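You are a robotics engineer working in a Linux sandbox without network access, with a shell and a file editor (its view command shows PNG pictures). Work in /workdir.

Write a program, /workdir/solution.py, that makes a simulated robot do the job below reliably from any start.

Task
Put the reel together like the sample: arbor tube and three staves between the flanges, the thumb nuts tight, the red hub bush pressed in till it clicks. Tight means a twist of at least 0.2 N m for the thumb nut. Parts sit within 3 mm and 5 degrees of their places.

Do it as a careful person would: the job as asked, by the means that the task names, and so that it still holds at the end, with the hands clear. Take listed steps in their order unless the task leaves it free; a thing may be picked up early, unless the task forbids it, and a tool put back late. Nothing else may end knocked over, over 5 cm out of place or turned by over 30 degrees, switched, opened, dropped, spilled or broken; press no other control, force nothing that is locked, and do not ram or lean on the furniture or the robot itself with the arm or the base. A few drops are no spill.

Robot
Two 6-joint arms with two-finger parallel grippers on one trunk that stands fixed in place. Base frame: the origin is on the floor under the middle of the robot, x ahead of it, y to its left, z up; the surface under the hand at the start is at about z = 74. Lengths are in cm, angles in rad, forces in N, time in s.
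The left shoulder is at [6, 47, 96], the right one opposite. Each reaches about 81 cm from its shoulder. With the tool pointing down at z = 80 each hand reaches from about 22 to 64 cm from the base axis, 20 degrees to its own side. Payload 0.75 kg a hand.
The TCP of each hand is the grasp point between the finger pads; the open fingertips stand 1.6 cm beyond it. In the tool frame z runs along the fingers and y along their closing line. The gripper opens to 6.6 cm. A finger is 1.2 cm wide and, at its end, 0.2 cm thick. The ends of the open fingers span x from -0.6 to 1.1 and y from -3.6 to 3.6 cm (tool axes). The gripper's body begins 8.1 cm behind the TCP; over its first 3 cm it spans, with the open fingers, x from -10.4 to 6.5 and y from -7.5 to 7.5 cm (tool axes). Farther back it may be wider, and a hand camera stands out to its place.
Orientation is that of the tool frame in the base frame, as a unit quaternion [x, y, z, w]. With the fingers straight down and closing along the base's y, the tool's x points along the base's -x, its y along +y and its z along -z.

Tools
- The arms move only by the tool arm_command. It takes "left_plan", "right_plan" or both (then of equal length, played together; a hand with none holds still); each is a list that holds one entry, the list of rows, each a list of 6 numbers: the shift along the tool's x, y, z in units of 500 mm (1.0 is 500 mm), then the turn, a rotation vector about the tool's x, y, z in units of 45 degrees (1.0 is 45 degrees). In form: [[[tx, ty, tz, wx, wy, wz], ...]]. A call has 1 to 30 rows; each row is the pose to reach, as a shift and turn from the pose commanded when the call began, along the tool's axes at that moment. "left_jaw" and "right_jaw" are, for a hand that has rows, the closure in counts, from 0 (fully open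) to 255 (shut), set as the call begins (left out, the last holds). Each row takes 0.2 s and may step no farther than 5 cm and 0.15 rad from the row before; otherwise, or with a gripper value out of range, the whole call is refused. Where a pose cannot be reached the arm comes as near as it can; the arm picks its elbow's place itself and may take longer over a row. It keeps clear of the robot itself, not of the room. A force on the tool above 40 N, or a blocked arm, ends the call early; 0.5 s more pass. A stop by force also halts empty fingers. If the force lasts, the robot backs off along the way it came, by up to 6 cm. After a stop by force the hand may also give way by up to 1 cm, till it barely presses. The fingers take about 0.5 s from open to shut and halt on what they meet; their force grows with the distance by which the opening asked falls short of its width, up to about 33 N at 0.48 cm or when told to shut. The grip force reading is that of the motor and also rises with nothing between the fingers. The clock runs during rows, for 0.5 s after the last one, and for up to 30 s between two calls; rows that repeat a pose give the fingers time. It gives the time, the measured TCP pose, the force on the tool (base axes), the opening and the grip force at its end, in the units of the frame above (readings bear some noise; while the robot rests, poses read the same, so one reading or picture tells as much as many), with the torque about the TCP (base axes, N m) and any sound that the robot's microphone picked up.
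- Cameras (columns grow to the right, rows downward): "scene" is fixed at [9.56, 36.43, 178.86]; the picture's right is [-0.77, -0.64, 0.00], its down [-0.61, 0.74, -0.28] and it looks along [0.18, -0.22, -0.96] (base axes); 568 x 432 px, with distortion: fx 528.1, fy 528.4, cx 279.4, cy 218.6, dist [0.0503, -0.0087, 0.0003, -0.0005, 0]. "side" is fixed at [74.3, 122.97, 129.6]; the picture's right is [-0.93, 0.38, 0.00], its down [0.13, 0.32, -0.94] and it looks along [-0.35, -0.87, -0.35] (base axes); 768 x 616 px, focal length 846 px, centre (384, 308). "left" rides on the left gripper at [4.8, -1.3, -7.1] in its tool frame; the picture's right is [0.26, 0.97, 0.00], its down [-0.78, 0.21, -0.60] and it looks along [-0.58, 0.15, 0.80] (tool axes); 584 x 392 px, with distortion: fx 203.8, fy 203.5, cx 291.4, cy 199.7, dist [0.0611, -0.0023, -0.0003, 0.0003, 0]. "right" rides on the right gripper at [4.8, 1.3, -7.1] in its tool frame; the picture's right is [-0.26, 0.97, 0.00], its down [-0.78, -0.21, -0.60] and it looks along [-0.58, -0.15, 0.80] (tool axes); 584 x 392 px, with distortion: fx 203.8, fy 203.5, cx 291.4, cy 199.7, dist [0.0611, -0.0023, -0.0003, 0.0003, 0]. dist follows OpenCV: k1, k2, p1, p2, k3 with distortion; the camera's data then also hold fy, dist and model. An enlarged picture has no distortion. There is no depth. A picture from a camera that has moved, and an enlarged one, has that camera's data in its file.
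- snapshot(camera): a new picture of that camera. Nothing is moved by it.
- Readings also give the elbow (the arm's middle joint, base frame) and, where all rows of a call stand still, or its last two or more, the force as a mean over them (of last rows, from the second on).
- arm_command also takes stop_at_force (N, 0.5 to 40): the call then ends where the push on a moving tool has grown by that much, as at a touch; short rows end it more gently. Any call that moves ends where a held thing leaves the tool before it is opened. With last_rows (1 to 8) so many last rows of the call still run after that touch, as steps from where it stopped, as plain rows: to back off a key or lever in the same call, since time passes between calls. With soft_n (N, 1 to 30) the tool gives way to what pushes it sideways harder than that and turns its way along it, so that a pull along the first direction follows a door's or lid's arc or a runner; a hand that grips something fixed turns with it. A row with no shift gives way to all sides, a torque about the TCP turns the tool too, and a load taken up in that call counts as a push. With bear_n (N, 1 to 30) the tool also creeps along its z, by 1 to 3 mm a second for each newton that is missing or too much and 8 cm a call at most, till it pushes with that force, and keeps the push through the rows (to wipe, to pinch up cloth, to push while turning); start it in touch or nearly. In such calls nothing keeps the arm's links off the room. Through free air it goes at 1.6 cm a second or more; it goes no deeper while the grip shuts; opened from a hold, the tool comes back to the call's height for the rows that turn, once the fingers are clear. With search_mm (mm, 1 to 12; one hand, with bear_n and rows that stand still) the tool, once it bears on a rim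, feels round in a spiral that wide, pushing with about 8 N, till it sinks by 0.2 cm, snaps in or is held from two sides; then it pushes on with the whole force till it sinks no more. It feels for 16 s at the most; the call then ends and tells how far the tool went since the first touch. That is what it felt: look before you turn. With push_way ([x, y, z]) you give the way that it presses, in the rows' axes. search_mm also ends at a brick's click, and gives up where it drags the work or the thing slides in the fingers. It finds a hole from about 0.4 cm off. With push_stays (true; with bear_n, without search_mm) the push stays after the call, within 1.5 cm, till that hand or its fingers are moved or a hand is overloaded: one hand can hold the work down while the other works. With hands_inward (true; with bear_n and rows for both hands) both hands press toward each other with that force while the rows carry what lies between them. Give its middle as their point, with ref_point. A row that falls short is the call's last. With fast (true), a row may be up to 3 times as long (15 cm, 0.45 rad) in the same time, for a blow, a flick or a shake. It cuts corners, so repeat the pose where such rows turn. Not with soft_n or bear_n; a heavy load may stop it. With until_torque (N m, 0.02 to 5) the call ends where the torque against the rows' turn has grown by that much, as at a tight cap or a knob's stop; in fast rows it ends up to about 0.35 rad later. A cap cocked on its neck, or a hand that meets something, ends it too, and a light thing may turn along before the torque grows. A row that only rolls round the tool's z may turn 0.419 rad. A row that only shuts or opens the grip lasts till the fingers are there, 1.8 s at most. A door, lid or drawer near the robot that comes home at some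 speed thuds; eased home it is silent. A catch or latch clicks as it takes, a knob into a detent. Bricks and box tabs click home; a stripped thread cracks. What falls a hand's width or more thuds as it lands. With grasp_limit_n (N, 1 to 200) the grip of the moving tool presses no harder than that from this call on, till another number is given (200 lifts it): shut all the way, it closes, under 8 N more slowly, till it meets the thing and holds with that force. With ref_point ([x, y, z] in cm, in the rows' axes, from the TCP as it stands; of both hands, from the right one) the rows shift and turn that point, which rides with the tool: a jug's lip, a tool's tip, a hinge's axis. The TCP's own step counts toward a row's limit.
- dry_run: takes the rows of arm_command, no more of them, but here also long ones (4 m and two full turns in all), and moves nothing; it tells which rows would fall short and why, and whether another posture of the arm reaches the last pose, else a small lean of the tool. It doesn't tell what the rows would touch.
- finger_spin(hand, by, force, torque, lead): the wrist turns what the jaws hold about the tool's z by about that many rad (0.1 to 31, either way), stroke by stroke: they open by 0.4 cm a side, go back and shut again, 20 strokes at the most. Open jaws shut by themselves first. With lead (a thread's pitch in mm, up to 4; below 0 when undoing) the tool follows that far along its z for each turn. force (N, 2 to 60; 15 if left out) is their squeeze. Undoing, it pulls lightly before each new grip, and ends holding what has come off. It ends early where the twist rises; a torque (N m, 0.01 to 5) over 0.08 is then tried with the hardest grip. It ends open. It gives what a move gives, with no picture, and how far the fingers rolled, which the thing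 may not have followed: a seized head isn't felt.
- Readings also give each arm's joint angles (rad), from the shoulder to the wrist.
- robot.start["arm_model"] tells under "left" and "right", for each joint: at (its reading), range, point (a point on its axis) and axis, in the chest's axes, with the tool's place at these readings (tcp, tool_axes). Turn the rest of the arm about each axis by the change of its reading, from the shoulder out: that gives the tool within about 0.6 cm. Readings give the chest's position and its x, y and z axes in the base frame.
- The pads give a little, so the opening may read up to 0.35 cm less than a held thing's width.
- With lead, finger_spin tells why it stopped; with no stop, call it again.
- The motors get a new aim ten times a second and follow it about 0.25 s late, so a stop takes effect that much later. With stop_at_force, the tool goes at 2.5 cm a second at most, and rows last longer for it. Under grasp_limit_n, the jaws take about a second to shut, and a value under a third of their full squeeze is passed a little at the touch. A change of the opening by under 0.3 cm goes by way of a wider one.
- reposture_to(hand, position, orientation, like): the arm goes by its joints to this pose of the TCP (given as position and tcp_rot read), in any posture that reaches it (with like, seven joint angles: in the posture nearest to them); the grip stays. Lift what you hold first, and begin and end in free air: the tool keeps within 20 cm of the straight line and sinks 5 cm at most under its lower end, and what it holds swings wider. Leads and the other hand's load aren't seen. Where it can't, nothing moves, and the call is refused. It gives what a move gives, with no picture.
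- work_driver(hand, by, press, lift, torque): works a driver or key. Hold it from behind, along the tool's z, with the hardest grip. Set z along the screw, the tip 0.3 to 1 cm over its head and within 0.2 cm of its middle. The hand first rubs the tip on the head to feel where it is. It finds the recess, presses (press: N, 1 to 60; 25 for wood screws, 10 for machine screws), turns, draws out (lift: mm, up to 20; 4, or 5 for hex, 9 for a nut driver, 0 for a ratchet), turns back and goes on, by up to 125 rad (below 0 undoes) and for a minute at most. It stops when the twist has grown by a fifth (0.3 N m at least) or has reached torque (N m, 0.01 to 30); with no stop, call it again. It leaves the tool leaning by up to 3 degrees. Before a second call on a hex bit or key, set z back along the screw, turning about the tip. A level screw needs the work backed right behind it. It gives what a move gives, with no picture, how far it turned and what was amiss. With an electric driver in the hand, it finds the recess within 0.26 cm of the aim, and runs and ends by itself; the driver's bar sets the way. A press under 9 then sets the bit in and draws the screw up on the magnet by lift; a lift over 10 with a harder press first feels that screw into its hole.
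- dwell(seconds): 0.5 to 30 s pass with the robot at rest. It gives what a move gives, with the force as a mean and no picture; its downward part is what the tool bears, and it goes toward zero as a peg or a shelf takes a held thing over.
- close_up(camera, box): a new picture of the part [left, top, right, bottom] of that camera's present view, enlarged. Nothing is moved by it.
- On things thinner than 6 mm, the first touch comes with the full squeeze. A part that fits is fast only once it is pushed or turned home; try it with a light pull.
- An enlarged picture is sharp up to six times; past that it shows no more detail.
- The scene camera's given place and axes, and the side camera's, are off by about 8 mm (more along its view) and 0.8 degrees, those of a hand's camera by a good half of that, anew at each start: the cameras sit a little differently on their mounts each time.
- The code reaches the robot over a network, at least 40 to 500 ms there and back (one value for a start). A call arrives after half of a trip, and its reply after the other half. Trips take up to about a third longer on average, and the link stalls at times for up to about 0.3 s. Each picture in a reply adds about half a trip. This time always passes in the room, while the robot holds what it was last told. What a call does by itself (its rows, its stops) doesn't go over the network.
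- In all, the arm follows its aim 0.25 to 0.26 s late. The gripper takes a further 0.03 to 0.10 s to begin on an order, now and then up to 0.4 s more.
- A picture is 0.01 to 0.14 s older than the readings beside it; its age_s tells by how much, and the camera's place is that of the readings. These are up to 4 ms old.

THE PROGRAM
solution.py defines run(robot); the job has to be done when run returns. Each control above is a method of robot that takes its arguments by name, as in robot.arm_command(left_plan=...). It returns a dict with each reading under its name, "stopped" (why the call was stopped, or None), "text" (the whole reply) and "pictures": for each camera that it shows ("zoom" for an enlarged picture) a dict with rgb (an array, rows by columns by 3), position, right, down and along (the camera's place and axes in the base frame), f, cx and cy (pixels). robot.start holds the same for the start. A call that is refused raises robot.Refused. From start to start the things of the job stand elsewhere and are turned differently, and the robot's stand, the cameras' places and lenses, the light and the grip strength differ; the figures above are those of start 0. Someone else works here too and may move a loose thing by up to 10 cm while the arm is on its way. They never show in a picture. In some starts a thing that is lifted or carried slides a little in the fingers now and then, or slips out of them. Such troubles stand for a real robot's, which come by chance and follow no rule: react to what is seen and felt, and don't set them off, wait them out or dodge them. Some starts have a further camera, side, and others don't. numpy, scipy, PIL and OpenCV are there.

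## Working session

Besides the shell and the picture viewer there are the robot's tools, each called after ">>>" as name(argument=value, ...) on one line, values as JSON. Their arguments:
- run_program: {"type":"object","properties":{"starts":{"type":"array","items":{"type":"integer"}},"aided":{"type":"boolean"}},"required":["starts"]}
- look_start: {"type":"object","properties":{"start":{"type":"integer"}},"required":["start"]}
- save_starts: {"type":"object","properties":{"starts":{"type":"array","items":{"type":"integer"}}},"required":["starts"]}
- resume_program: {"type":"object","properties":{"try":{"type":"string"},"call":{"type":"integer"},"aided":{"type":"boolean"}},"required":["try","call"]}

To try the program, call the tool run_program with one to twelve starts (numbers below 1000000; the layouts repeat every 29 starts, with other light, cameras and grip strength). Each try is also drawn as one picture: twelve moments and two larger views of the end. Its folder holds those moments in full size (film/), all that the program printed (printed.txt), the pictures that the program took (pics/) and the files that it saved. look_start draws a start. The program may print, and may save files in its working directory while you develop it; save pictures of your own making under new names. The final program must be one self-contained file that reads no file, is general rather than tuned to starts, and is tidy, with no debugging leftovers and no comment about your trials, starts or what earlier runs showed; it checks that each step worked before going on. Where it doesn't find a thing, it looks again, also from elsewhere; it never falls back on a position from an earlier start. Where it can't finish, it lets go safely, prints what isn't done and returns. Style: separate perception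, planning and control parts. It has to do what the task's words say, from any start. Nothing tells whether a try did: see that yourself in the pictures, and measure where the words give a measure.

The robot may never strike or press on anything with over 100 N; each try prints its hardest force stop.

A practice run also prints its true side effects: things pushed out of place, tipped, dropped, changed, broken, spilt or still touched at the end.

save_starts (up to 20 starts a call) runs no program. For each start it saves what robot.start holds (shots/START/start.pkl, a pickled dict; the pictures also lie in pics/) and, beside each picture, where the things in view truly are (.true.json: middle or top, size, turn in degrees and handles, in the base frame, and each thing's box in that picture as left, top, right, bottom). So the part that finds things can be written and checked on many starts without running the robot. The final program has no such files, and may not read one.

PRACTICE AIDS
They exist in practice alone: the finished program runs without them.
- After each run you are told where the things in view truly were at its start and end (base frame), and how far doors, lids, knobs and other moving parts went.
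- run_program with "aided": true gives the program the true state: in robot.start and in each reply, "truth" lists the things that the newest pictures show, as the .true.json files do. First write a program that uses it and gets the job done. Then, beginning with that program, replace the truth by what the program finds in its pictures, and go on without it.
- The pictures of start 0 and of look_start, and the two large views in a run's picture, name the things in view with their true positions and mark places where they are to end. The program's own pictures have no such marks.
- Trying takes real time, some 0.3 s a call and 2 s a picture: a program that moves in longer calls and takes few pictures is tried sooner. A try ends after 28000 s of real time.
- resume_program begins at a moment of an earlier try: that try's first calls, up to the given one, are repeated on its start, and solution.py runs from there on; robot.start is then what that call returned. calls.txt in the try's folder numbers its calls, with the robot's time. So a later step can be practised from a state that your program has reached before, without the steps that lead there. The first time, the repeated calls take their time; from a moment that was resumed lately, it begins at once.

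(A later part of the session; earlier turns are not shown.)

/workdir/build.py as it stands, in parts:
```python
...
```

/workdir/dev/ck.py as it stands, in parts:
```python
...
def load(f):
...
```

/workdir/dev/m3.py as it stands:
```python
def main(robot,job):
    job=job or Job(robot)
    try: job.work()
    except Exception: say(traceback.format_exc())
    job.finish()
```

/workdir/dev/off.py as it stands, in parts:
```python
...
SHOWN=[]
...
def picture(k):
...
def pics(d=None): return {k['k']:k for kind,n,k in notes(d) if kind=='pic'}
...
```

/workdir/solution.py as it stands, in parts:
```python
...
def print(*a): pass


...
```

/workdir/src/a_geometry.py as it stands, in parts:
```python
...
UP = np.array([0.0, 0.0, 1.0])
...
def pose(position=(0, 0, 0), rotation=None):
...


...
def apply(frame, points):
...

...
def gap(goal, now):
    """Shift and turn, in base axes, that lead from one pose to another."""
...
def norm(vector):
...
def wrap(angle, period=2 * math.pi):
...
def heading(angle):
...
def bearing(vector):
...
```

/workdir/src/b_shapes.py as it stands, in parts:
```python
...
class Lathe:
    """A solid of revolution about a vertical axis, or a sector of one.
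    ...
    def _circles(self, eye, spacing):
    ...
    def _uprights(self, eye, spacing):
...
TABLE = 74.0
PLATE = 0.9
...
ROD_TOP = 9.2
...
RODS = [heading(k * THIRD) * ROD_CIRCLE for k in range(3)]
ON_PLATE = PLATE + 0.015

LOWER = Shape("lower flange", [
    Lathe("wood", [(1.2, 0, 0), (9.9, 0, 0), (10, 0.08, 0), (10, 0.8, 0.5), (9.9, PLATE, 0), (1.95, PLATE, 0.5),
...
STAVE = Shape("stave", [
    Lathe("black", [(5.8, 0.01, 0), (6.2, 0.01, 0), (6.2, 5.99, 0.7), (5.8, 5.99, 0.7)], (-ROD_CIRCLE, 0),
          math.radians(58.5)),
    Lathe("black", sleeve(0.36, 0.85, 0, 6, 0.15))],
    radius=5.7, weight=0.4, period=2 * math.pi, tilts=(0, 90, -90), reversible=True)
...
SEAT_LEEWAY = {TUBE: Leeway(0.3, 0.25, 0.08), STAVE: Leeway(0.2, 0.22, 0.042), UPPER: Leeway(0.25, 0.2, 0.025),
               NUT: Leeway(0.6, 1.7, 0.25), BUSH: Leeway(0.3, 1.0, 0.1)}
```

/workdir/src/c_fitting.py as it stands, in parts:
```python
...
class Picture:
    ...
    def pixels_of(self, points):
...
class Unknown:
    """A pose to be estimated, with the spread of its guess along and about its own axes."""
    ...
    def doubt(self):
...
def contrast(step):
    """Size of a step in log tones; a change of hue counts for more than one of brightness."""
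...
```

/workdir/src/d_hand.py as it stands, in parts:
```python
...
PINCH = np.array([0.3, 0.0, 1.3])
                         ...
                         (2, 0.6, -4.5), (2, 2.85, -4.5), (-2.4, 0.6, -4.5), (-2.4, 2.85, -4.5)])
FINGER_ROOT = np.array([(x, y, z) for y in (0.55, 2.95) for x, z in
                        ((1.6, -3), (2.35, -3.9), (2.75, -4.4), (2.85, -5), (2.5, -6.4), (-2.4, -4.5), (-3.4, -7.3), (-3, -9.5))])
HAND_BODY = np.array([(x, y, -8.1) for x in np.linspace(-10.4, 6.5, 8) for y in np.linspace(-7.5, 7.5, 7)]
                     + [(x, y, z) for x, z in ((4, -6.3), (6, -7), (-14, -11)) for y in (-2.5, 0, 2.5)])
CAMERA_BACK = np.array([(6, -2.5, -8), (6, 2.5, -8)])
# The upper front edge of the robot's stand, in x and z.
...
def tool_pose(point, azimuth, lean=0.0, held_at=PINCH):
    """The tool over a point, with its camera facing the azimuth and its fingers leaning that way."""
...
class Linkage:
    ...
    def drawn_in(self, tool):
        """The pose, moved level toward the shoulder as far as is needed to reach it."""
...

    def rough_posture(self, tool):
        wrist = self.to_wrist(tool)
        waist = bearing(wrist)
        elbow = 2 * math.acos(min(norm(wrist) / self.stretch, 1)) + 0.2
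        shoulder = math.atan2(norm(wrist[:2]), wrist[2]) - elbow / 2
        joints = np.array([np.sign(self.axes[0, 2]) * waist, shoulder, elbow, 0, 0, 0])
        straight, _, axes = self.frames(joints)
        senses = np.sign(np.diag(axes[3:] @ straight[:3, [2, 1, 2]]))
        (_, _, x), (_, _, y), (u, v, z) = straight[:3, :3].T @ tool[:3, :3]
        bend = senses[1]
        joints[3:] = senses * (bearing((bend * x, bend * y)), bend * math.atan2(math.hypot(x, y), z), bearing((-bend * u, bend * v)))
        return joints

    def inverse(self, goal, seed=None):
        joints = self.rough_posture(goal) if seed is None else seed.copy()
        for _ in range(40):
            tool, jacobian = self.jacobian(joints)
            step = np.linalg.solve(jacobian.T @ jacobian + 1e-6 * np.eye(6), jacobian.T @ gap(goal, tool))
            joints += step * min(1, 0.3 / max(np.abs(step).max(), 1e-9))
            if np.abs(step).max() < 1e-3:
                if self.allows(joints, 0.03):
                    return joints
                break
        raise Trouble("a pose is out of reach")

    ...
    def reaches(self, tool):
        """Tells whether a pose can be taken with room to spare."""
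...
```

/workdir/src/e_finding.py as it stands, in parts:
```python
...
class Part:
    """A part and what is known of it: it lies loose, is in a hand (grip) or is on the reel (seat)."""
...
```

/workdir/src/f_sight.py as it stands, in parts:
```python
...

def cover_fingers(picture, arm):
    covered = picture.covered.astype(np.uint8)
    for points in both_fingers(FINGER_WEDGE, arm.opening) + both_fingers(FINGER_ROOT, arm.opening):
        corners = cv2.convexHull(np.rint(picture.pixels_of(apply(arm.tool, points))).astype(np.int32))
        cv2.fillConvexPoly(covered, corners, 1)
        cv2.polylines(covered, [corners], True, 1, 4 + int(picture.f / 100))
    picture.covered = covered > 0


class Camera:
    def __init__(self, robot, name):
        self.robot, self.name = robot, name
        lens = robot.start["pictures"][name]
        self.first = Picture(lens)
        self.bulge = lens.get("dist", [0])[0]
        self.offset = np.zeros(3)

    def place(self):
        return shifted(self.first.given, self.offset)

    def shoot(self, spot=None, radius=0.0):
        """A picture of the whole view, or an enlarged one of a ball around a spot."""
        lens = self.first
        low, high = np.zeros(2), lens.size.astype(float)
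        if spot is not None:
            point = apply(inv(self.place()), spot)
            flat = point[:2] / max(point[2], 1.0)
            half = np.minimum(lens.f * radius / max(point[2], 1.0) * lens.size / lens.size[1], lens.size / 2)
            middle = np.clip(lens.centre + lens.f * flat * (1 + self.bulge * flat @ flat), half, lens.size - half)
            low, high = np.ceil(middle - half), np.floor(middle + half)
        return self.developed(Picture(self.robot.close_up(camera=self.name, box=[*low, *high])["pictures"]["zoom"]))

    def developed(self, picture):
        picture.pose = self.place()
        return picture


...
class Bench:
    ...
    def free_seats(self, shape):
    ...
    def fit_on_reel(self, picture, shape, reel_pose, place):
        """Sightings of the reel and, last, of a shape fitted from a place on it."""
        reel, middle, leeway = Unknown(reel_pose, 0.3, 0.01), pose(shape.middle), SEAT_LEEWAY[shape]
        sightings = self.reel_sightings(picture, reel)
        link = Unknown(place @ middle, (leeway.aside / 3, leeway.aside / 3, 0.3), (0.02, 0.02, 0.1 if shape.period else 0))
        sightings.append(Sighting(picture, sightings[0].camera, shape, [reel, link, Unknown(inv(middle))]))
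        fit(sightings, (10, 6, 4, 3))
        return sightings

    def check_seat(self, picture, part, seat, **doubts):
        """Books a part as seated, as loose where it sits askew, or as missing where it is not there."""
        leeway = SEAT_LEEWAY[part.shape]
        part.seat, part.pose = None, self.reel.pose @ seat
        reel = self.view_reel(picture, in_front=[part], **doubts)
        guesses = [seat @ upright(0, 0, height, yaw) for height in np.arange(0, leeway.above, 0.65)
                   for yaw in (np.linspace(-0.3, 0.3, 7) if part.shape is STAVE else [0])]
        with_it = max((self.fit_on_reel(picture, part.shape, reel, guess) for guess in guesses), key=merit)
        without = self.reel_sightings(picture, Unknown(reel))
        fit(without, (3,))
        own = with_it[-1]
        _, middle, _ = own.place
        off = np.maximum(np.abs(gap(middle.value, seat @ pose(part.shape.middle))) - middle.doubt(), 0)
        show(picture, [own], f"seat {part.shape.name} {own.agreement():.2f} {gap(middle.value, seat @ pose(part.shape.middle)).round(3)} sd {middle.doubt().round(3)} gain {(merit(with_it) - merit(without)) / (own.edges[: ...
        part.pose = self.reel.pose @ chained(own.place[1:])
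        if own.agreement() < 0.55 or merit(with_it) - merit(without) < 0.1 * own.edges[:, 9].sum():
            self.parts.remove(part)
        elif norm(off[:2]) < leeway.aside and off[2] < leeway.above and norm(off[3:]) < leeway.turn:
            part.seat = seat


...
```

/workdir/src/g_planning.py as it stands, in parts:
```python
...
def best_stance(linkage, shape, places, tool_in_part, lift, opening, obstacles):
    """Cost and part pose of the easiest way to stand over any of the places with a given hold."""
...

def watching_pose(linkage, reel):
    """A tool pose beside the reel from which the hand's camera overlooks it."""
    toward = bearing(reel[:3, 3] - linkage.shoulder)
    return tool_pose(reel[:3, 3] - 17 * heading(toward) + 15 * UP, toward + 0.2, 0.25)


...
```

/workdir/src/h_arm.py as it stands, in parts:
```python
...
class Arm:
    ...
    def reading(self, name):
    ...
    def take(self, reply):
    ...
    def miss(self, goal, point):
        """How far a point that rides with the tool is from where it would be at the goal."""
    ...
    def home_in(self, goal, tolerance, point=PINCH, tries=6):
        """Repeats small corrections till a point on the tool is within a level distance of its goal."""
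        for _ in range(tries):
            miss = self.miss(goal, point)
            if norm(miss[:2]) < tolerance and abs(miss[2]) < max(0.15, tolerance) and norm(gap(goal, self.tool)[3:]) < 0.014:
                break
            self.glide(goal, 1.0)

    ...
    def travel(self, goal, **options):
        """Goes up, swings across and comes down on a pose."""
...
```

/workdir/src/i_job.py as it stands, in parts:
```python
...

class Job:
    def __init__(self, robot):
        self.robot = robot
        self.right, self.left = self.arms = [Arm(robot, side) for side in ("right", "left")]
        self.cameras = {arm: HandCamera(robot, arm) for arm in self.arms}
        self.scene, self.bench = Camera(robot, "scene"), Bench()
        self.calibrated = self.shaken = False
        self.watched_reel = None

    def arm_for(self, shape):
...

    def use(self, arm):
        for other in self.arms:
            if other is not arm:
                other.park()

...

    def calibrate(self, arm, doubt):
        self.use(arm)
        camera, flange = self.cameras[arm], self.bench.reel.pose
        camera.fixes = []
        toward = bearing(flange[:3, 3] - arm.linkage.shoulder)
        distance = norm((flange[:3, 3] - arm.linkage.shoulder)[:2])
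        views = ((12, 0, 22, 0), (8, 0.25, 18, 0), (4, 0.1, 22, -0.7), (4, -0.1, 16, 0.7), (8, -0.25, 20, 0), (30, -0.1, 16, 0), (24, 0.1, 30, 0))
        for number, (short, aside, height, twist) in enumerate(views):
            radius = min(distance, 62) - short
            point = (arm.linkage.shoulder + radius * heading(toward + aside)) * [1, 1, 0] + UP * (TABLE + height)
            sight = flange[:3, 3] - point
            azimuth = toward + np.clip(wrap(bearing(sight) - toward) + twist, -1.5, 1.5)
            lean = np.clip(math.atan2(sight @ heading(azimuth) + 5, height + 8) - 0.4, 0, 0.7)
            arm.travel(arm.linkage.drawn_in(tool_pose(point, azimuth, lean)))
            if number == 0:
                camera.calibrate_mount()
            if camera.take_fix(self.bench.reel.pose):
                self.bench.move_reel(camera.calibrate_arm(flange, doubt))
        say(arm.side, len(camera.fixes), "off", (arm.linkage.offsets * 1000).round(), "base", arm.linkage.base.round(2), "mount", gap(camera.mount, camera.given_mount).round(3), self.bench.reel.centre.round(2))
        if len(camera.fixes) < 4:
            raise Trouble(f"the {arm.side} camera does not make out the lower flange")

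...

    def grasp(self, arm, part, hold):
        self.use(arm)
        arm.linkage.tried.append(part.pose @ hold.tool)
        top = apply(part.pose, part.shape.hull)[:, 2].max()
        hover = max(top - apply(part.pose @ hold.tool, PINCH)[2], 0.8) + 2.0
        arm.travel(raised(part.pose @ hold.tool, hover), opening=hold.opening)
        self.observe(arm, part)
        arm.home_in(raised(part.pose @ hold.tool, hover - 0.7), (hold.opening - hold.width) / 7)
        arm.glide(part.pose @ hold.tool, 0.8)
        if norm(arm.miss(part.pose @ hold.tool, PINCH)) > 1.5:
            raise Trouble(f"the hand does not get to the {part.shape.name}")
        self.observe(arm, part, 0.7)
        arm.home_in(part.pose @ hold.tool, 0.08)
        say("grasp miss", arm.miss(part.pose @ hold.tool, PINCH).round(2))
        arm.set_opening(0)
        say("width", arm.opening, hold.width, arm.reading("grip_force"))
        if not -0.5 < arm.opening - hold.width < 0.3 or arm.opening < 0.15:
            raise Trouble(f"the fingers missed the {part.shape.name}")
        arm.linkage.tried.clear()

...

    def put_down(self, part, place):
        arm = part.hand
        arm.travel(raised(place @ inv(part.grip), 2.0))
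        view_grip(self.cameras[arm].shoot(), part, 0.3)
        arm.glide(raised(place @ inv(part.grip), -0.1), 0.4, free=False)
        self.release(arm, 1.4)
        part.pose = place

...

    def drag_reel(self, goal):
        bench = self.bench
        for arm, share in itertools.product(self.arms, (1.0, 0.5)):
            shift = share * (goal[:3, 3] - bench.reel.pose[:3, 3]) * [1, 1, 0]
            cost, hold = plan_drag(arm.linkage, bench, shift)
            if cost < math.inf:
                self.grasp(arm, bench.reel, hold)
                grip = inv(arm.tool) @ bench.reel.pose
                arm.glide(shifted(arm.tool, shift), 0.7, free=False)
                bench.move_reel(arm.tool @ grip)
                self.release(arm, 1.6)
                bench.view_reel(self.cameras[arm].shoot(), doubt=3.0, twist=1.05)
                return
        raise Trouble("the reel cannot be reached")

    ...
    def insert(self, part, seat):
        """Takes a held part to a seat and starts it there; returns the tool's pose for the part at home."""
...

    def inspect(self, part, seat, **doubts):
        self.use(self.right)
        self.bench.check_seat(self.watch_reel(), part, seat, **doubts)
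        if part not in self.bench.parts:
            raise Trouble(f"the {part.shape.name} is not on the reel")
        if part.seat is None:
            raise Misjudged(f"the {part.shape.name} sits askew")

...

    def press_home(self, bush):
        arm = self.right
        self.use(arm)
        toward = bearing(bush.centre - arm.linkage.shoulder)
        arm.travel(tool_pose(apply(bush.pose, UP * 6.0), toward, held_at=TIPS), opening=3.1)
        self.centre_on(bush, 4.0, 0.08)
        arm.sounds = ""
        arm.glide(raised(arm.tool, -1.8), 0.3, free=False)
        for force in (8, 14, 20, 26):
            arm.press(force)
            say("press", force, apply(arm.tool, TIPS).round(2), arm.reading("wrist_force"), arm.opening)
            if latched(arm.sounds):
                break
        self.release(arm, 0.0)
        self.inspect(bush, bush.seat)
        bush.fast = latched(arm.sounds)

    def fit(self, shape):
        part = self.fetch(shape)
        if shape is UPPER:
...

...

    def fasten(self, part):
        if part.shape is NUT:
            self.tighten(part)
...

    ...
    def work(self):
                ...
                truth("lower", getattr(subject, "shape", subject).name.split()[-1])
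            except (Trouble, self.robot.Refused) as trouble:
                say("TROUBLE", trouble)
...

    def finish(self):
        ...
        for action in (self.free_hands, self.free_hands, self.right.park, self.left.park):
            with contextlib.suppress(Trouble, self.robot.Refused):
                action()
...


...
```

```bash
cd /workdir && python build.py && cat > dev/lint.py <<'E'
import ast,re,collections
s=open('/workdir/solution.py').read(); t=ast.parse(s)
words=collections.Counter(re.findall(r'\w+',s))
for n in ast.walk(t):
    if isinstance(n,(ast.FunctionDef,ast.ClassDef)):
        if words[n.name]<2 and n.name!='run': print('unused',n.name)
    if isinstance(n,ast.Name) and isinstance(n.ctx,ast.Store) and words[n.id]<2: print('unused',n.id)
    if isinstance(n,ast.FunctionDef):
        st={x.id for x in ast.walk(n) if isinstance(x,ast.Name) and isinstance(x.ctx,ast.Store)}|{a.arg for a in n.args.args}; ld={x.id for x in ast.walk(n) if isinstance(x,ast.Name) and isinstance(x.ctx,ast.Load)}
        if st-ld-{'_','self'}: print('local',n.name,st-ld-{'_','self'})
ld={x.attr for x in ast.walk(t) if isinstance(x,ast.Attribute) and isinstance(x.ctx,ast.Load)}
print('attrs',{x.attr for x in ast.walk(t) if isinstance(x,ast.Attribute) and isinstance(x.ctx,ast.Store)}-ld)
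print('nodoc',[n.name for n in ast.walk(t) if isinstance(n,(ast.FunctionDef,ast.ClassDef)) and not ast.get_docstring(n) and n.end_lineno-n.lineno>5 and n.name!='__init__'])
L=s.split('\n'); print(len(L),'lines; long:',sum(len(l)>120 for l in L))
for l in L:
    if len(l)>120: print(l)
E
python dev/lint.py; sed -n 1,95p src/b_shapes.py
```

```text
local hides {'eye'}
local hides {'eye'}
attrs set()
nodoc ['cover_fingers', 'Camera', 'Job', '_circles', '_uprights', 'edges', 'rough_posture', 'inverse', 'calibrate', 'grasp', 'put_down', 'drag_reel', 'inspect', 'press_home', 'fasten']
2130 lines; long: 14
    *[Lathe("steel", [(0, ON_PLATE, 0), (0.28, ON_PLATE, 0), (0.28, 9.1, 0), (0.19, ROD_TOP, 0.5), (0, ROD_TOP, 0)], rod)
            steps = [contrast(right * math.cos(k * math.pi / 12) + down * math.sin(k * math.pi / 12)) for k in range(12)]
FINGER_OUTLINE = np.array([(1.23, 1.1, -0.5), (0.81, 0.156, 1.62), (0.825, 0, 1.575), (-0.16, 0, 1.55), (-2.19, 0.57, -4)])
                        ((1.6, -3), (2.35, -3.9), (2.75, -4.4), (2.85, -5), (2.5, -6.4), (-2.4, -4.5), (-3.4, -7.3), (-3, -9.5))])
        joints[3:] = senses * (bearing((bend * x, bend * y)), bend * math.atan2(math.hypot(x, y), z), bearing((-bend * u, bend * v)))
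    corners = cv2.convexHull(np.clip(picture.pixels_of(apply(part.pose, part.shape.hull)), -5000, 5000).astype(np.int32))
        link = Unknown(place @ middle, (leeway.aside / 3, leeway.aside / 3, 0.3), (0.02, 0.02, 0.1 if shape.period else 0))
    link = Unknown(tool @ pose(PINCH), (1.5 * slip, 0.1, 1.5 * slip), (0.02, slip / 2, 0.08 if part.shape.period else 0))
    picks = [(*best_stance(linkage, part.shape, [part.pose], hold.tool, 4.0, hold.opening, obstacles), hold) for hold in holds]
            placing, place = best_stance(linkage, part.shape, places, hold.tool, lift, hold.width + 1.4, obstacles_there)
        options.append((0.03 * norm(spot - part.centre) + 0.7 * far - min(room, wanted) + 20 * max(1.5 - room, 0), spot))
            self.take(self.robot.reposture_to(hand=self.side, position=goal[:3, 3].tolist(), like=self.reading("joint angles"),
            if norm(miss[:2]) < tolerance and abs(miss[2]) < max(0.15, tolerance) and norm(gap(goal, self.tool)[3:]) < 0.014:
        views = ((12, 0, 22, 0), (8, 0.25, 18, 0), (4, 0.1, 22, -0.7), (4, -0.1, 16, 0.7), (8, -0.25, 20, 0), (30, -0.1, 16, 0), (24, 0.1, 30, 0))
from a_geometry import *
# ======================================================================
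# Shapes of the parts
# ======================================================================


class Lathe:
    """A solid of revolution about a vertical axis, or a sector of one.

    The profile lists (radius, height, crease) counter-clockwise; crease is the weight of the
    corner as an edge where both its faces are seen.
    """

    def __init__(self, material, profile, at=(0, 0), half_span=None, weight=1.0):
        self.material, self.half_span, self.weight = material, half_span, weight
        self.at = np.array([at[0], at[1], 0.0])
        profile = np.array(profile, float)
        self.corners, self.crease = profile[:, :2], profile[:, 2]
        self.sides = np.roll(self.corners, -1, 0) - self.corners
        self.normals = unit(self.sides[:, ::-1] * [1, -1])

    def edges(self, eye, spacing):
        """Rows of point, tangent, outward direction, weight, is-outline and corner number."""
        eye = eye - self.at
        rows = self._circles(eye, spacing) + self._uprights(eye, spacing)
        rows = np.concatenate(rows) if rows else np.zeros((0, 12))
        rows[:, :3] += self.at
        rows[:, 9] *= self.weight
        return rows

    def _circles(self, eye, spacing):
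        rows = []
        half = self.half_span or math.pi
        for i, (radius, height) in enumerate(self.corners):
            if radius == 0:
                continue
            count = int(np.clip(2 * half * radius / spacing, 12, 260))
            angle = ((np.arange(count) + 0.5) / count * 2 - 1) * half
            out = np.c_[np.cos(angle), np.sin(angle), np.zeros(count)]
            sight = np.c_[out @ eye - radius, np.full(count, eye[2] - height)]
            before, after = self.normals[i - 1], self.normals[i]
            seen_before, seen_after = sight @ before > 0, sight @ after > 0
            convex = before[0] * after[1] - before[1] * after[0] > 0
            outline = (seen_before != seen_after) & convex
            weight = np.where(outline, 1.0, self.crease[i] * (seen_before & seen_after))
            away = unit(before + after)
            rows.append(np.c_[out * radius + UP * height, np.cross(UP, out), out * away[0] + UP * away[1],
                              weight, outline, np.full(count, i)][weight > 0])
        return rows

    def _uprights(self, eye, spacing):
        rows = []
        distance = math.hypot(eye[0], eye[1])
        for i, ((radius, height), (step, rise)) in enumerate(zip(self.corners, self.sides)):
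            if step != 0 or radius == 0:
                continue
            lines = []
            if rise > 0 and distance > radius:
                for sign in (-1, 1):
                    angle = wrap(bearing(eye) + sign * math.acos(radius / distance))
                    if abs(angle) < (self.half_span or 4):
                        lines.append((heading(angle), heading(angle)))
            for sign in (-1, 1) if self.half_span else ():
                out = heading(sign * self.half_span)
                face, end = out * np.sign(rise), np.cross(UP, out) * sign
                sight = eye - out * radius
                if (sight @ face > 0) != (sight @ end > 0):
                    lines.append((out, unit(face + end)))
            steep = distance / max(norm(eye - UP * height), 1e-6)
            count = int(np.clip(abs(rise) * steep / spacing, 1, 40))
            for out, away in lines:
                points = out * radius + np.outer(height + rise * (np.arange(count) + 0.5) / count, UP)
                rows.append(np.c_[points, np.tile(np.r_[UP, away, 1, 1, 100 + i], (count, 1))])
        return rows

    def hides(self, eye, points):
        """Tells for each point whether this solid lies between it and the eye."""
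        start, ray = points - self.at, eye - points
        flat = np.maximum((ray[:, :2] ** 2).sum(1), 1e-9)
        lean = (start[:, :2] * ray[:, :2]).sum(1)
        off = (start[:, :2] ** 2).sum(1)
        nearest = np.clip(-lean / flat, 0, 1)
        close = off + 2 * lean * nearest + flat * nearest ** 2 < self.corners[:, 0].max() ** 2
        hidden = np.zeros(len(points), bool)
        if not close.any():
            return hidden
        start, ray = start[close], ray[close]
        flat, lean, off = flat[close, None], lean[close, None], off[close, None]
        (r0, z0), (dr, dz) = self.corners.T, self.sides.T
        base, slope = r0 * dz + dr * (start[:, 2:] - z0), dr * ray[:, 2:]
        a, b, c = flat * dz ** 2 - slope ** 2, lean * dz ** 2 - base * slope, off * dz ** 2 - base ** 2
        with np.errstate(invalid="ignore", divide="ignore"):
            root = np.sqrt(np.where(dz == 0, 0, b * b - a * c))
            for t in ((-b + root) / a, (-b - root) / a):
                x, y, z = (start[:, k:k + 1] + t * ray[:, k:k + 1] for k in range(3))
```

```bash
cd /workdir && cat > /tmp/e.py <<'E'
import sys; sys.path.insert(0,'/workdir'); from sub import *
sub('src/b_shapes.py',', half_span=None, weight=1.0):\n        self.material, self.half_span, self.weight = material, half_span, weight',', half_span=None):\n        self.material, self.half_span = material, half_span')
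sub('src/b_shapes.py','        rows[:, 9] *= self.weight\n','')
sub('src/b_shapes.py','''    *[Lathe("steel", [(0, ON_PLATE, 0), (0.28, ON_PLATE, 0), (0.28, 9.1, 0), (0.19, ROD_TOP, 0.5), (0, ROD_TOP, 0)], rod)
      for rod in RODS]], radius''','''    *[Lathe("steel", ROD_PROFILE, rod) for rod in RODS]], radius''')
sub('src/b_shapes.py','ON_PLATE = PLATE + 0.015\n','ON_PLATE = PLATE + 0.015\nROD_PROFILE = [(0, ON_PLATE, 0), (0.28, ON_PLATE, 0), (0.28, 9.1, 0), (0.19, ROD_TOP, 0.5), (0, ROD_TOP, 0)]\n')
sub('src/b_shapes.py','    def _circles(self, eye, spacing):\n','    def _circles(self, eye, spacing):\n        """The edges that run round the axis."""\n')
sub('src/b_shapes.py','    def _uprights(self, eye, spacing):\n','    def _uprights(self, eye, spacing):\n        """The edges that run along the axis: the outlines of walls and the ends of a sector."""\n')
sub('src/c_fitting.py','''            steps = [contrast(right * math.cos(k * math.pi / 12) + down * math.sin(k * math.pi / 12)) for k in range(12)]''','''            angles = [k * math.pi / 12 for k in range(12)]
            steps = [contrast(right * math.cos(angle) + down * math.sin(angle)) for angle in angles]''')
sub('src/d_hand.py','(0.825, 0, 1.575), (-0.16, 0, 1.55), (-2.19','(0.825, 0, 1.575), (-0.16, 0, 1.55),\n                           (-2.19')
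sub('src/d_hand.py','''for x, z in
                        ((1.6, -3), (2.35, -3.9), (2.75, -4.4), (2.85, -5), (2.5, -6.4), (-2.4''','''for x, z in (
    (1.6, -3), (2.35, -3.9), (2.75, -4.4), (2.85, -5), (2.5, -6.4), (-2.4''')
sub('src/d_hand.py','math.hypot(x, y), z), bearing((-bend','math.hypot(x, y), z),\n                               bearing((-bend')
sub('src/d_hand.py','    def rough_posture(self, tool):\n','    def rough_posture(self, tool):\n        """A first guess of the joint readings for a pose, with the elbow up."""\n')
sub('src/d_hand.py','    def inverse(self, goal, seed=None):\n','    def inverse(self, goal, seed=None):\n        """The joint readings for a pose."""\n')
sub('src/e_finding.py','''    corners = cv2.convexHull(np.clip(picture.pixels_of(apply(part.pose, part.shape.hull)), -5000, 5000).astype(np.int32))''','''    pixels = picture.pixels_of(apply(part.pose, part.shape.hull))
    corners = cv2.convexHull(np.clip(pixels, -5000, 5000).astype(np.int32))''')
sub('src/f_sight.py','''        link = Unknown(place @ middle, (leeway.aside / 3, leeway.aside / 3, 0.3), (0.02,''','''        link = Unknown(place @ middle, (aside, aside, 0.3), (0.02,''')
sub('src/f_sight.py','reel, middle, leeway = Unknown(reel_pose, 0.3, 0.01), pose(shape.middle), SEAT_LEEWAY[shape]','reel, middle, aside = Unknown(reel_pose, 0.3, 0.01), pose(shape.middle), SEAT_LEEWAY[shape].aside / 3')
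sub('src/f_sight.py','''    link = Unknown(tool @ pose(PINCH), (1.5 * slip, 0.1, 1.5 * slip), (0.02, slip / 2, 0.08 if part.shape.period else 0))''','''    twist = 0.08 if part.shape.period else 0.0
    link = Unknown(tool @ pose(PINCH), (1.5 * slip, 0.1, 1.5 * slip), (0.02, slip / 2, twist))''')
sub('src/f_sight.py','def cover_fingers(picture, arm):\n','def cover_fingers(picture, arm):\n    """Marks the pixels that an arm\'s fingers hide."""\n')
sub('src/f_sight.py','class Camera:\n','class Camera:\n    """A camera that is fixed in the room."""\n\n')
sub('src/g_planning.py','hold.opening, obstacles), hold) for hold in holds]','hold.opening, obstacles), hold)\n             for hold in holds]')
sub('src/g_planning.py','''            placing, place = best_stance(linkage, part.shape, places, hold.tool, lift, hold.width + 1.4, obstacles_there)''','''            opening = hold.width + 1.4
            placing, place = best_stance(linkage, part.shape, places, hold.tool, lift, opening, obstacles_there)''')
sub('src/g_planning.py','''        options.append((0.03 * norm(spot - part.centre) + 0.7 * far - min(room, wanted) + 20 * max(1.5 - room, 0), spot))''','''        cost = 0.03 * norm(spot - part.centre) + 0.7 * far - min(room, wanted) + 20 * max(1.5 - room, 0)
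        options.append((cost, spot))''')
sub('src/h_arm.py','''            self.take(self.robot.reposture_to(hand=self.side, position=goal[:3, 3].tolist(), like=self.reading("joint angles"),
                                              orientation=Rotation.from_matrix(goal[:3, :3]).as_quat().tolist()))''','''            self.take(self.robot.reposture_to(hand=self.side, position=goal[:3, 3].tolist(),
                                              orientation=Rotation.from_matrix(goal[:3, :3]).as_quat().tolist(),
                                              like=self.reading("joint angles")))''')
sub('src/h_arm.py','''            miss = self.miss(goal, point)
            if norm(miss[:2]) < tolerance and abs(miss[2]) < max(0.15, tolerance) and norm(gap(goal, self.tool)[3:]) < 0.014:''','''            miss, turn = self.miss(goal, point), norm(gap(goal, self.tool)[3:])
            if norm(miss[:2]) < tolerance and abs(miss[2]) < max(0.15, tolerance) and turn < 0.014:''')
sub('src/i_job.py','''        toward = bearing(flange[:3, 3] - arm.linkage.shoulder)
''','@@A')
cut('src/i_job.py','@@A','            if number == 0:','''        for number, tool in enumerate(calibration_poses(arm.linkage, flange[:3, 3])):
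            arm.travel(arm.linkage.drawn_in(tool))
''')
sub('src/g_planning.py','def watching_pose(','''def calibration_poses(linkage, target):
    """Yields tool poses in differing postures from which the hand's camera sees a point on the table."""
    toward, distance = bearing(target - linkage.shoulder), norm((target - linkage.shoulder)[:2])
    views = ((12, 0, 22, 0), (8, 0.25, 18, 0), (4, 0.1, 22, -0.7), (4, -0.1, 16, 0.7), (8, -0.25, 20, 0),
             (30, -0.1, 16, 0), (24, 0.1, 30, 0))
    for short, aside, height, twist in views:
        radius = min(distance, 62) - short
        point = (linkage.shoulder + radius * heading(toward + aside)) * [1, 1, 0] + UP * (TABLE + height)
        sight = target - point
        azimuth = toward + np.clip(wrap(bearing(sight) - toward) + twist, -1.5, 1.5)
        yield tool_pose(point, azimuth, np.clip(math.atan2(sight @ heading(azimuth) + 5, height + 8) - 0.4, 0, 0.7))


def watching_pose(''')
for a,b in [('class Job:\n','    """Puts the reel together, step by step."""\n\n'),
 ('    def use(self, arm):\n','        """Parks every arm but the given one."""\n'),
 ('    def calibrate(self, arm, doubt):\n','        """Finds the errors of an arm and its camera; the flange may be off by about the doubt."""\n'),
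 ('    def grasp(self, arm, part, hold):\n','        """Closes the fingers on a part, after two looks at it on the way."""\n'),
 ('    def put_down(self, part, place):\n','        """Sets a held part down in a pose and lets go."""\n'),
 ('    def drag_reel(self, goal):\n','        """Slides the reel over the table to a goal, or half the way there."""\n'),
 ('    def inspect(self, part, seat, **doubts):\n','        """Checks from beside the reel that a part sits in its place."""\n'),
 ('    def press_home(self, bush):\n','        """Bears down on the bush with the fingertips, harder and harder, till it clicks."""\n'),
 ('    def fasten(self, part):\n','        """Makes a part fast that is already on its seat."""\n'),
 ('    def fit(self, shape):\n','        """Takes a loose part to the reel and puts it on."""\n')]:
    sub('src/i_job.py',a,a+b)
sub('src/i_job.py','except (Trouble, self.robot.Refused) as trouble:','except (Trouble, ValueError, self.robot.Refused) as trouble:')
sub('src/i_job.py','suppress(Trouble, self.robot.Refused)','suppress(Trouble, ValueError, self.robot.Refused)')
E
python /tmp/e.py; python build.py; python dev/lint.py; python build.py dev/devkit.py dev/m3.py; cat > /tmp/t.py <<'E'
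import sys; sys.path+=['/workdir/dev','/workdir/src','/workdir']
from ck import *
job=load('/workdir/runs/032_start122/ck_242.pkl'); b=job.bench; P=pics('032_start122')
for k in (103,107):
  for seat in b.free_seats(STAVE):
    part=Part(STAVE,np.eye(4)); b.parts.append(part); b.check_seat(picture(P[k]),part,seat); print(k,SHOWN[-1][2],part in b.parts,part.seat is not None)
print(len(list(calibration_poses(job.left.linkage,b.reel.centre))), job.right.linkage.reaches(watching_pose(job.right.linkage,b.reel.pose)))
E
python /tmp/t.py | sed 's/ sd \[[^]]*\]//'
```

```text
local hides {'eye'}
local hides {'eye'}
attrs set()
nodoc ['edges']
2161 lines; long: 0
103 seat stave 0.14 [-0.018  0.01   0.136  0.009  0.012  0.122] gain -0.18 False False
103 seat stave 0.87 [0.045 0.014 0.175 0.027 0.006 0.076] gain 0.38 True False
107 seat stave 0.68 [-0.069  0.117  0.271 -0.011  0.014 -0.088] gain 0.07 False False
107 seat stave 0.70 [ 0.048 -0.046  0.047 -0.016  0.005  0.161] gain 0.09 False False
7 True
```

```bash
cd /workdir && sed -i 's/merit(without) < 0.1 \*/merit(without) < 0.14 */' src/f_sight.py && python build.py dev/devkit.py dev/m3.py
```

```text
(no output)
```

>>> run_program(starts=[133,135,139,140,141,142,143,144,146,149,151,154])

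```text
start 133: the program ran to its end; ended at 1231 s after 615 calls; force stops 0; side effects: none; picture: runs/033_start133/film.png
truly, at the start (base frame, cm): lower reel flange middle [36.0, -2.1, 78.6], turned -94.0 degrees; arbor tube middle [37.7, -25.6, 77.6], turned -124.0 degrees; upper reel flange middle [45.3, 26.8, 75.3], turned -55.0 degrees; barrel stave middle [52.9, -19.1, 77.0], turned -74.0 degrees; barrel stave middle [47.9, -28.9, 77.0], turned 54.0 degrees; barrel stave middle [48.7, -41.6, 77.0], turned -118.0 degrees; hub bush middle [27.5, 17.1, 75.2], turned -94.0 degrees; thumb nut middle [25.2, -22.9, 75.2], turned -102.0 degrees; thumb nut middle [28.6, -32.9, 75.2], turned -127.0 degrees; thumb nut middle [25.6, -42.4, 75.2], turned 1.0 degrees
truly, at the end (base frame, cm): lower reel flange middle [35.2, -3.8, 78.6], turned -100.0 degrees; arbor tube middle [35.2, -3.8, 78.0], turned -105.0 degrees; upper reel flange middle [35.2, -3.8, 82.1], turned -101.0 degrees; barrel stave middle [32.2, -7.2, 77.9], turned -131.0 degrees; barrel stave middle [33.7, 0.6, 77.9], turned 110.0 degrees; barrel stave middle [39.8, -4.5, 77.9], turned -10.0 degrees; hub bush middle [35.2, -3.8, 83.3], turned -89.0 degrees; thumb nut middle [40.1, -4.7, 83.0], turned -102.0 degrees; thumb nut middle [32.0, -7.6, 83.0], turned -157.0 degrees; thumb nut middle [33.5, 0.9, 83.0], turned 18.0 degrees

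start 135: the program ran to its end; ended at 1311 s after 692 calls; force stops 0; side effects: none; picture: runs/033_start135/film.png
truly, at the start (base frame, cm): lower reel flange middle [51.0, 6.8, 78.6], turned -174.0 degrees; arbor tube middle [35.9, -9.7, 77.6], turned -75.0 degrees; upper reel flange middle [58.8, 37.5, 75.3], turned -98.0 degrees; barrel stave middle [58.3, -8.8, 77.0], turned -104.0 degrees; barrel stave middle [61.1, -21.1, 77.0], turned -68.0 degrees; barrel stave middle [46.8, -29.3, 77.0], turned -35.0 degrees; hub bush middle [42.0, 26.1, 75.2], turned -98.0 degrees; thumb nut middle [45.1, -15.4, 75.2], turned -64.0 degrees; thumb nut middle [38.3, -24.8, 75.2], turned -79.0 degrees; thumb nut middle [39.0, -32.1, 75.2], turned -167.0 degrees
truly, at the end (base frame, cm): lower reel flange middle [39.9, -11.7, 78.6], turned 175.0 degrees; arbor tube middle [39.9, -11.7, 78.0], turned -69.0 degrees; upper reel flange middle [39.9, -11.7, 82.1], turned 175.0 degrees; barrel stave middle [44.0, -9.8, 77.9], turned 25.0 degrees; barrel stave middle [36.0, -9.1, 77.9], turned 146.0 degrees; barrel stave middle [39.5, -16.3, 77.9], turned -95.0 degrees; hub bush middle [39.9, -11.7, 83.3], turned -75.0 degrees; thumb nut middle [39.4, -16.7, 83.0], turned -103.0 degrees; thumb nut middle [44.4, -9.6, 83.0], turned 8.0 degrees; thumb nut middle [35.8, -8.9, 83.0], turned 174.0 degrees

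start 139: the program ran to its end; ended at 1429 s after 652 calls; force stops 0; side effects: none; picture: runs/033_start139/film.png
truly, at the start (base frame, cm): lower reel flange middle [48.5, -8.9, 78.6], turned -81.0 degrees; arbor tube middle [30.4, -12.3, 77.6], turned 87.0 degrees; upper reel flange middle [47.5, 17.6, 75.3], turned -60.0 degrees; barrel stave middle [48.3, -25.7, 77.0], turned -72.0 degrees; barrel stave middle [61.8, -24.1, 77.0], turned -93.0 degrees; barrel stave middle [37.4, -41.8, 77.0], turned -103.0 degrees; hub bush middle [28.3, 1.4, 75.2], turned -62.0 degrees; thumb nut middle [36.6, -30.9, 75.2], turned -60.0 degrees; thumb nut middle [25.8, -27.0, 75.2], turned -107.0 degrees; thumb nut middle [25.4, -36.6, 75.2], turned -76.0 degrees
truly, at the end (base frame, cm): lower reel flange middle [39.2, -10.4, 78.6], turned -76.0 degrees; arbor tube middle [39.2, -10.3, 78.0], turned 71.0 degrees; upper reel flange middle [39.2, -10.4, 82.1], turned -76.0 degrees; barrel stave middle [37.9, -14.9, 77.9], turned -106.0 degrees; barrel stave middle [36.0, -7.1, 77.9], turned 134.0 degrees; barrel stave middle [43.6, -9.3, 77.9], turned 14.0 degrees; hub bush middle [39.2, -10.4, 83.3], turned -47.0 degrees; thumb nut middle [37.8, -15.2, 83.0], turned -77.0 degrees; thumb nut middle [44.0, -9.2, 83.0], turned -139.0 degrees; thumb nut middle [35.7, -6.8, 83.0], turned -91.0 degrees

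start 140: the program ran to its end; ended at 1221 s after 628 calls; force stops 0; side effects: none; picture: runs/033_start140/film.png
truly, at the start (base frame, cm): lower reel flange middle [50.2, -3.9, 78.6], turned -100.0 degrees; arbor tube middle [32.6, -19.1, 77.6], turned -107.0 degrees; upper reel flange middle [50.0, 23.2, 75.3], turned -74.0 degrees; barrel stave middle [55.8, -20.6, 77.0], turned -107.0 degrees; barrel stave middle [59.2, -30.0, 77.0], turned -109.0 degrees; barrel stave middle [42.2, -37.8, 77.0], turned 75.0 degrees; hub bush middle [32.7, 7.1, 75.2], turned -67.0 degrees; thumb nut middle [42.7, -24.1, 75.2], turned 19.0 degrees; thumb nut middle [31.7, -31.2, 75.2], turned -61.0 degrees; thumb nut middle [42.2, -31.1, 75.2], turned 101.0 degrees
truly, at the end (base frame, cm): lower reel flange middle [40.1, -7.7, 78.6], turned -115.0 degrees; arbor tube middle [40.2, -7.7, 78.0], turned -102.0 degrees; upper reel flange middle [40.2, -7.7, 82.1], turned -115.0 degrees; barrel stave middle [36.4, -10.3, 77.9], turned -146.0 degrees; barrel stave middle [44.2, -9.7, 77.9], turned -25.0 degrees; barrel stave middle [39.7, -3.1, 77.9], turned 95.0 degrees; hub bush middle [40.2, -7.7, 83.3], turned -47.0 degrees; thumb nut middle [39.7, -2.7, 83.0], turned -54.0 degrees; thumb nut middle [36.0, -10.6, 83.0], turned -87.0 degrees; thumb nut middle [44.7, -9.8, 83.0], turned 90.0 degrees

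start 141: the program ran to its end; ended at 1575 s after 756 calls; force stops 0; side effects: none; picture: runs/033_start141/film.png
truly, at the start (base frame, cm): lower reel flange middle [40.8, 12.6, 78.6], turned -84.0 degrees; arbor tube middle [33.1, -7.8, 77.6], turned -80.0 degrees; upper reel flange middle [54.9, 39.5, 75.3], turned -55.0 degrees; barrel stave middle [57.4, -4.2, 77.0], turned 19.0 degrees; barrel stave middle [61.3, -16.3, 77.0], turned -86.0 degrees; barrel stave middle [49.3, -22.2, 77.0], turned -50.0 degrees; hub bush middle [26.5, 28.1, 75.2], turned -101.0 degrees; thumb nut middle [36.8, -2.3, 75.2], turned -73.0 degrees; thumb nut middle [37.7, -23.9, 75.2], turned -85.0 degrees; thumb nut middle [36.5, -13.3, 75.2], turned 131.0 degrees
truly, at the end (base frame, cm): lower reel flange middle [31.5, -6.7, 78.6], turned -86.0 degrees; arbor tube middle [31.5, -6.8, 78.0], turned -89.0 degrees; upper reel flange middle [31.6, -6.8, 82.1], turned -86.0 degrees; barrel stave middle [28.9, -2.9, 77.9], turned 125.0 degrees; barrel stave middle [29.5, -10.8, 77.9], turned -116.0 degrees; barrel stave middle [36.1, -6.4, 77.9], turned 4.0 degrees; hub bush middle [31.6, -6.8, 83.3], turned -112.0 degrees; thumb nut middle [29.3, -11.2, 83.0], turned -102.0 degrees; thumb nut middle [28.7, -2.6, 83.0], turned -148.0 degrees; thumb nut middle [36.5, -6.4, 83.0], turned 137.0 degrees

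start 142: the program ran to its end; ended at 1346 s after 649 calls; force stops 0; side effects: none; picture: runs/033_start142/film.png
truly, at the start (base frame, cm): lower reel flange middle [43.0, 4.1, 78.6], turned -83.0 degrees; arbor tube middle [21.0, -4.3, 77.6], turned -108.0 degrees; upper reel flange middle [43.8, 31.7, 75.3], turned -78.0 degrees; barrel stave middle [43.5, -10.8, 77.0], turned -91.0 degrees; barrel stave middle [56.5, -14.7, 77.0], turned -99.0 degrees; barrel stave middle [40.5, -20.6, 77.0], turned -84.0 degrees; hub bush middle [23.5, 19.9, 75.2], turned -83.0 degrees; thumb nut middle [21.6, -14.5, 75.2], turned -127.0 degrees; thumb nut middle [22.7, -21.9, 75.2], turned -109.0 degrees; thumb nut middle [29.2, -22.0, 75.2], turned -97.0 degrees; sample reel middle [71.8, 5.5, 79.3], turned -90.0 degrees
truly, at the end (base frame, cm): lower reel flange middle [33.9, -7.5, 78.6], turned -87.0 degrees; arbor tube middle [33.9, -7.6, 78.0], turned -60.0 degrees; upper reel flange middle [33.9, -7.5, 82.1], turned -87.0 degrees; barrel stave middle [38.4, -7.3, 77.9], turned 3.0 degrees; barrel stave middle [31.4, -3.7, 77.9], turned 123.0 degrees; barrel stave middle [31.7, -11.6, 77.9], turned -117.0 degrees; hub bush middle [33.9, -7.5, 83.3], turned 40.0 degrees; thumb nut middle [31.1, -3.3, 83.0], turned 85.0 degrees; thumb nut middle [38.9, -7.2, 83.0], turned -94.0 degrees; thumb nut middle [31.6, -11.9, 83.0], turned -143.0 degrees

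start 143: the program ran to its end; ended at 1326 s after 659 calls; force stops 0; side effects: none; picture: runs/033_start143/film.png
truly, at the start (base frame, cm): lower reel flange middle [43.8, 5.2, 78.6], turned -81.0 degrees; arbor tube middle [47.7, -11.5, 77.6], turned 72.0 degrees; upper reel flange middle [45.0, 37.0, 75.3], turned -47.0 degrees; barrel stave middle [62.6, -12.5, 77.0], turned -80.0 degrees; barrel stave middle [57.4, -20.1, 77.0], turned -92.0 degrees; barrel stave middle [50.2, -30.7, 77.0], turned -93.0 degrees; hub bush middle [35.8, 21.6, 75.2], turned -103.0 degrees; thumb nut middle [39.5, -16.9, 75.2], turned -108.0 degrees; thumb nut middle [40.0, -23.9, 75.2], turned -55.0 degrees; thumb nut middle [41.3, -35.7, 75.2], turned -121.0 degrees
truly, at the end (base frame, cm): lower reel flange middle [34.5, -7.3, 78.6], turned -88.0 degrees; arbor tube middle [34.6, -7.4, 78.0], turned 73.0 degrees; upper reel flange middle [34.6, -7.4, 82.1], turned -89.0 degrees; barrel stave middle [32.2, -3.4, 77.9], turned 122.0 degrees; barrel stave middle [32.3, -11.4, 77.9], turned -119.0 degrees; barrel stave middle [39.2, -7.2, 77.9], turned 1.0 degrees; hub bush middle [34.6, -7.4, 83.3], turned -147.0 degrees; thumb nut middle [39.5, -7.2, 83.0], turned -136.0 degrees; thumb nut middle [32.1, -11.7, 83.0], turned -60.0 degrees; thumb nut middle [31.9, -3.1, 83.0], turned -105.0 degrees

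start 144: the program ran to its end; ended at 1367 s after 701 calls; force stops 0; side effects: none; picture: runs/033_start144/film.png
truly, at the start (base frame, cm): lower reel flange middle [51.6, -2.0, 78.6], turned -95.0 degrees; arbor tube middle [27.5, -16.1, 77.6], turned -114.0 degrees; upper reel flange middle [50.0, 26.3, 75.3], turned -50.0 degrees; barrel stave middle [51.5, -17.5, 77.0], turned -85.0 degrees; barrel stave middle [47.4, -26.2, 77.0], turned -121.0 degrees; barrel stave middle [39.2, -38.6, 77.0], turned -76.0 degrees; hub bush middle [28.3, 17.5, 75.2], turned -61.0 degrees; thumb nut middle [37.3, -22.3, 75.2], turned -110.0 degrees; thumb nut middle [31.3, -27.2, 75.2], turned -66.0 degrees; thumb nut middle [25.5, -24.1, 75.2], turned -110.0 degrees
truly, at the end (base frame, cm): lower reel flange middle [36.7, -7.7, 78.6], turned -100.0 degrees; arbor tube middle [36.7, -7.7, 78.1], turned -124.0 degrees; upper reel flange middle [36.7, -7.7, 82.1], turned -100.0 degrees; barrel stave middle [35.1, -3.4, 77.9], turned 110.0 degrees; barrel stave middle [33.7, -11.3, 77.9], turned -130.0 degrees; barrel stave middle [41.2, -8.5, 77.9], turned -10.0 degrees; hub bush middle [36.7, -7.7, 83.3], turned -41.0 degrees; thumb nut middle [35.0, -3.0, 83.0], turned -6.0 degrees; thumb nut middle [41.6, -8.6, 83.0], turned -101.0 degrees; thumb nut middle [33.5, -11.6, 83.0], turned -99.0 degrees

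start 146: the program ran to its end; ended at 1897 s after 958 calls; force stops 0; side effects: none; picture: runs/033_start146/film.png
truly, at the start (base frame, cm): lower reel flange middle [51.9, 11.0, 78.6], turned -96.0 degrees; arbor tube middle [32.7, -6.4, 77.6], turned -22.0 degrees; upper reel flange middle [48.6, 36.2, 75.3], turned -99.0 degrees; barrel stave middle [52.5, -9.6, 77.0], turned -160.0 degrees; barrel stave middle [58.4, -21.1, 77.0], turned -74.0 degrees; barrel stave middle [63.0, -31.0, 77.0], turned -84.0 degrees; hub bush middle [35.2, 14.9, 75.2], turned -124.0 degrees; thumb nut middle [43.8, -15.4, 75.2], turned -96.0 degrees; thumb nut middle [40.5, -20.4, 75.2], turned -96.0 degrees; thumb nut middle [34.8, -25.9, 75.2], turned -84.0 degrees
truly, at the end (base frame, cm): lower reel flange middle [32.8, -6.2, 78.6], turned -88.0 degrees; arbor tube middle [32.9, -6.2, 78.0], turned -14.0 degrees; upper reel flange middle [32.8, -6.2, 82.1], turned -88.0 degrees; barrel stave middle [30.4, -2.3, 77.9], turned 122.0 degrees; barrel stave middle [37.4, -6.0, 77.9], turned 2.0 degrees; barrel stave middle [30.7, -10.2, 77.9], turned -118.0 degrees; hub bush middle [32.8, -6.2, 83.3], turned -136.0 degrees; thumb nut middle [30.5, -10.6, 83.0], turned 166.0 degrees; thumb nut middle [37.8, -6.0, 83.0], turned -126.0 degrees; thumb nut middle [30.1, -1.9, 83.0], turned -81.0 degrees

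start 149: the program ran to its end; ended at 166 s after 94 calls; force stops 0; side effects: none; picture: runs/033_start149/film.png
truly, at the start (base frame, cm): lower reel flange middle [51.6, 13.4, 78.6], turned -90.0 degrees; arbor tube middle [34.4, -3.9, 77.6], turned -120.0 degrees; upper reel flange middle [55.7, 36.9, 75.3], turned -78.0 degrees; barrel stave middle [58.8, -4.6, 77.0], turned 24.0 degrees; barrel stave middle [47.6, -4.1, 77.0], turned -91.0 degrees; barrel stave middle [52.1, -13.8, 77.0], turned -97.0 degrees; hub bush middle [36.8, 19.7, 75.2], turned -85.0 degrees; thumb nut middle [34.7, -14.0, 75.2], turned 80.0 degrees; thumb nut middle [40.7, -10.8, 75.2], turned -78.0 degrees; thumb nut middle [48.3, -31.5, 75.2], turned -59.0 degrees
truly, at the end (base frame, cm): lower reel flange middle [51.6, 13.4, 78.6], turned -90.0 degrees; arbor tube middle [34.4, -3.9, 77.6], turned -120.0 degrees; upper reel flange middle [55.7, 36.9, 75.3], turned -78.0 degrees; barrel stave middle [58.8, -4.6, 77.0], turned 24.0 degrees; barrel stave middle [47.6, -4.1, 77.0], turned -91.0 degrees; barrel stave middle [52.1, -13.8, 77.0], turned -97.0 degrees; hub bush middle [36.8, 19.7, 75.2], turned -85.0 degrees; thumb nut middle [34.7, -14.0, 75.2], turned 80.0 degrees; thumb nut middle [40.7, -10.8, 75.2], turned -78.0 degrees; thumb nut middle [48.3, -31.5, 75.2], turned -59.0 degrees

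start 151: the program ran to its end; ended at 1279 s after 668 calls; force stops 0; side effects: none; picture: runs/033_start151/film.png
truly, at the start (base frame, cm): lower reel flange middle [51.2, -1.5, 78.6], turned -77.0 degrees; arbor tube middle [40.1, -22.9, 77.6], turned -80.0 degrees; upper reel flange middle [48.1, 28.0, 75.3], turned -42.0 degrees; barrel stave middle [62.9, -19.5, 77.0], turned -100.0 degrees; barrel stave middle [54.8, -25.6, 77.0], turned -86.0 degrees; barrel stave middle [57.9, -33.2, 77.0], turned -105.0 degrees; hub bush middle [31.2, 12.2, 75.2], turned -104.0 degrees; thumb nut middle [33.1, -30.5, 75.2], turned -75.0 degrees; thumb nut middle [42.1, -33.0, 75.2], turned -93.0 degrees; thumb nut middle [31.9, -35.7, 75.2], turned -124.0 degrees
truly, at the end (base frame, cm): lower reel flange middle [39.3, -11.1, 78.6], turned -95.0 degrees; arbor tube middle [39.3, -11.2, 78.0], turned -68.0 degrees; upper reel flange middle [39.3, -11.1, 82.1], turned -95.0 degrees; barrel stave middle [37.4, -6.8, 77.9], turned 115.0 degrees; barrel stave middle [43.9, -11.4, 77.9], turned -5.0 degrees; barrel stave middle [36.7, -14.8, 77.9], turned -126.0 degrees; hub bush middle [39.3, -11.1, 83.3], turned -79.0 degrees; thumb nut middle [37.2, -6.5, 83.0], turned -80.0 degrees; thumb nut middle [36.4, -15.1, 83.0], turned 145.0 degrees; thumb nut middle [44.3, -11.5, 83.0], turned -173.0 degrees

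start 154: the program ran to its end; ended at 1230 s after 655 calls; force stops 0; side effects: none; picture: runs/033_start154/film.png
truly, at the start (base frame, cm): lower reel flange middle [52.1, -6.6, 78.6], turned -108.0 degrees; arbor tube middle [34.1, -15.2, 77.6], turned -112.0 degrees; upper reel flange middle [49.8, 22.1, 75.3], turned -107.0 degrees; barrel stave middle [59.7, -27.5, 77.0], turned -88.0 degrees; barrel stave middle [59.5, -35.1, 77.0], turned -84.0 degrees; barrel stave middle [51.7, -50.3, 77.0], turned -12.0 degrees; hub bush middle [34.3, 3.1, 75.2], turned -117.0 degrees; thumb nut middle [37.3, -29.0, 75.2], turned -85.0 degrees; thumb nut middle [44.0, -30.2, 75.2], turned -73.0 degrees; thumb nut middle [39.6, -46.4, 75.2], turned -103.0 degrees
truly, at the end (base frame, cm): lower reel flange middle [40.6, -12.1, 78.6], turned -127.0 degrees; arbor tube middle [40.6, -12.1, 78.0], turned -121.0 degrees; upper reel flange middle [40.7, -12.1, 82.1], turned -127.0 degrees; barrel stave middle [41.3, -7.5, 77.9], turned 83.0 degrees; barrel stave middle [36.4, -13.9, 77.9], turned -157.0 degrees; barrel stave middle [44.3, -14.9, 77.9], turned -37.0 degrees; hub bush middle [40.7, -12.1, 83.3], turned -140.0 degrees; thumb nut middle [41.2, -7.2, 83.0], turned -121.0 degrees; thumb nut middle [36.0, -14.0, 83.0], turned -78.0 degrees; thumb nut middle [44.6, -15.1, 83.0], turned -112.0 degrees
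```

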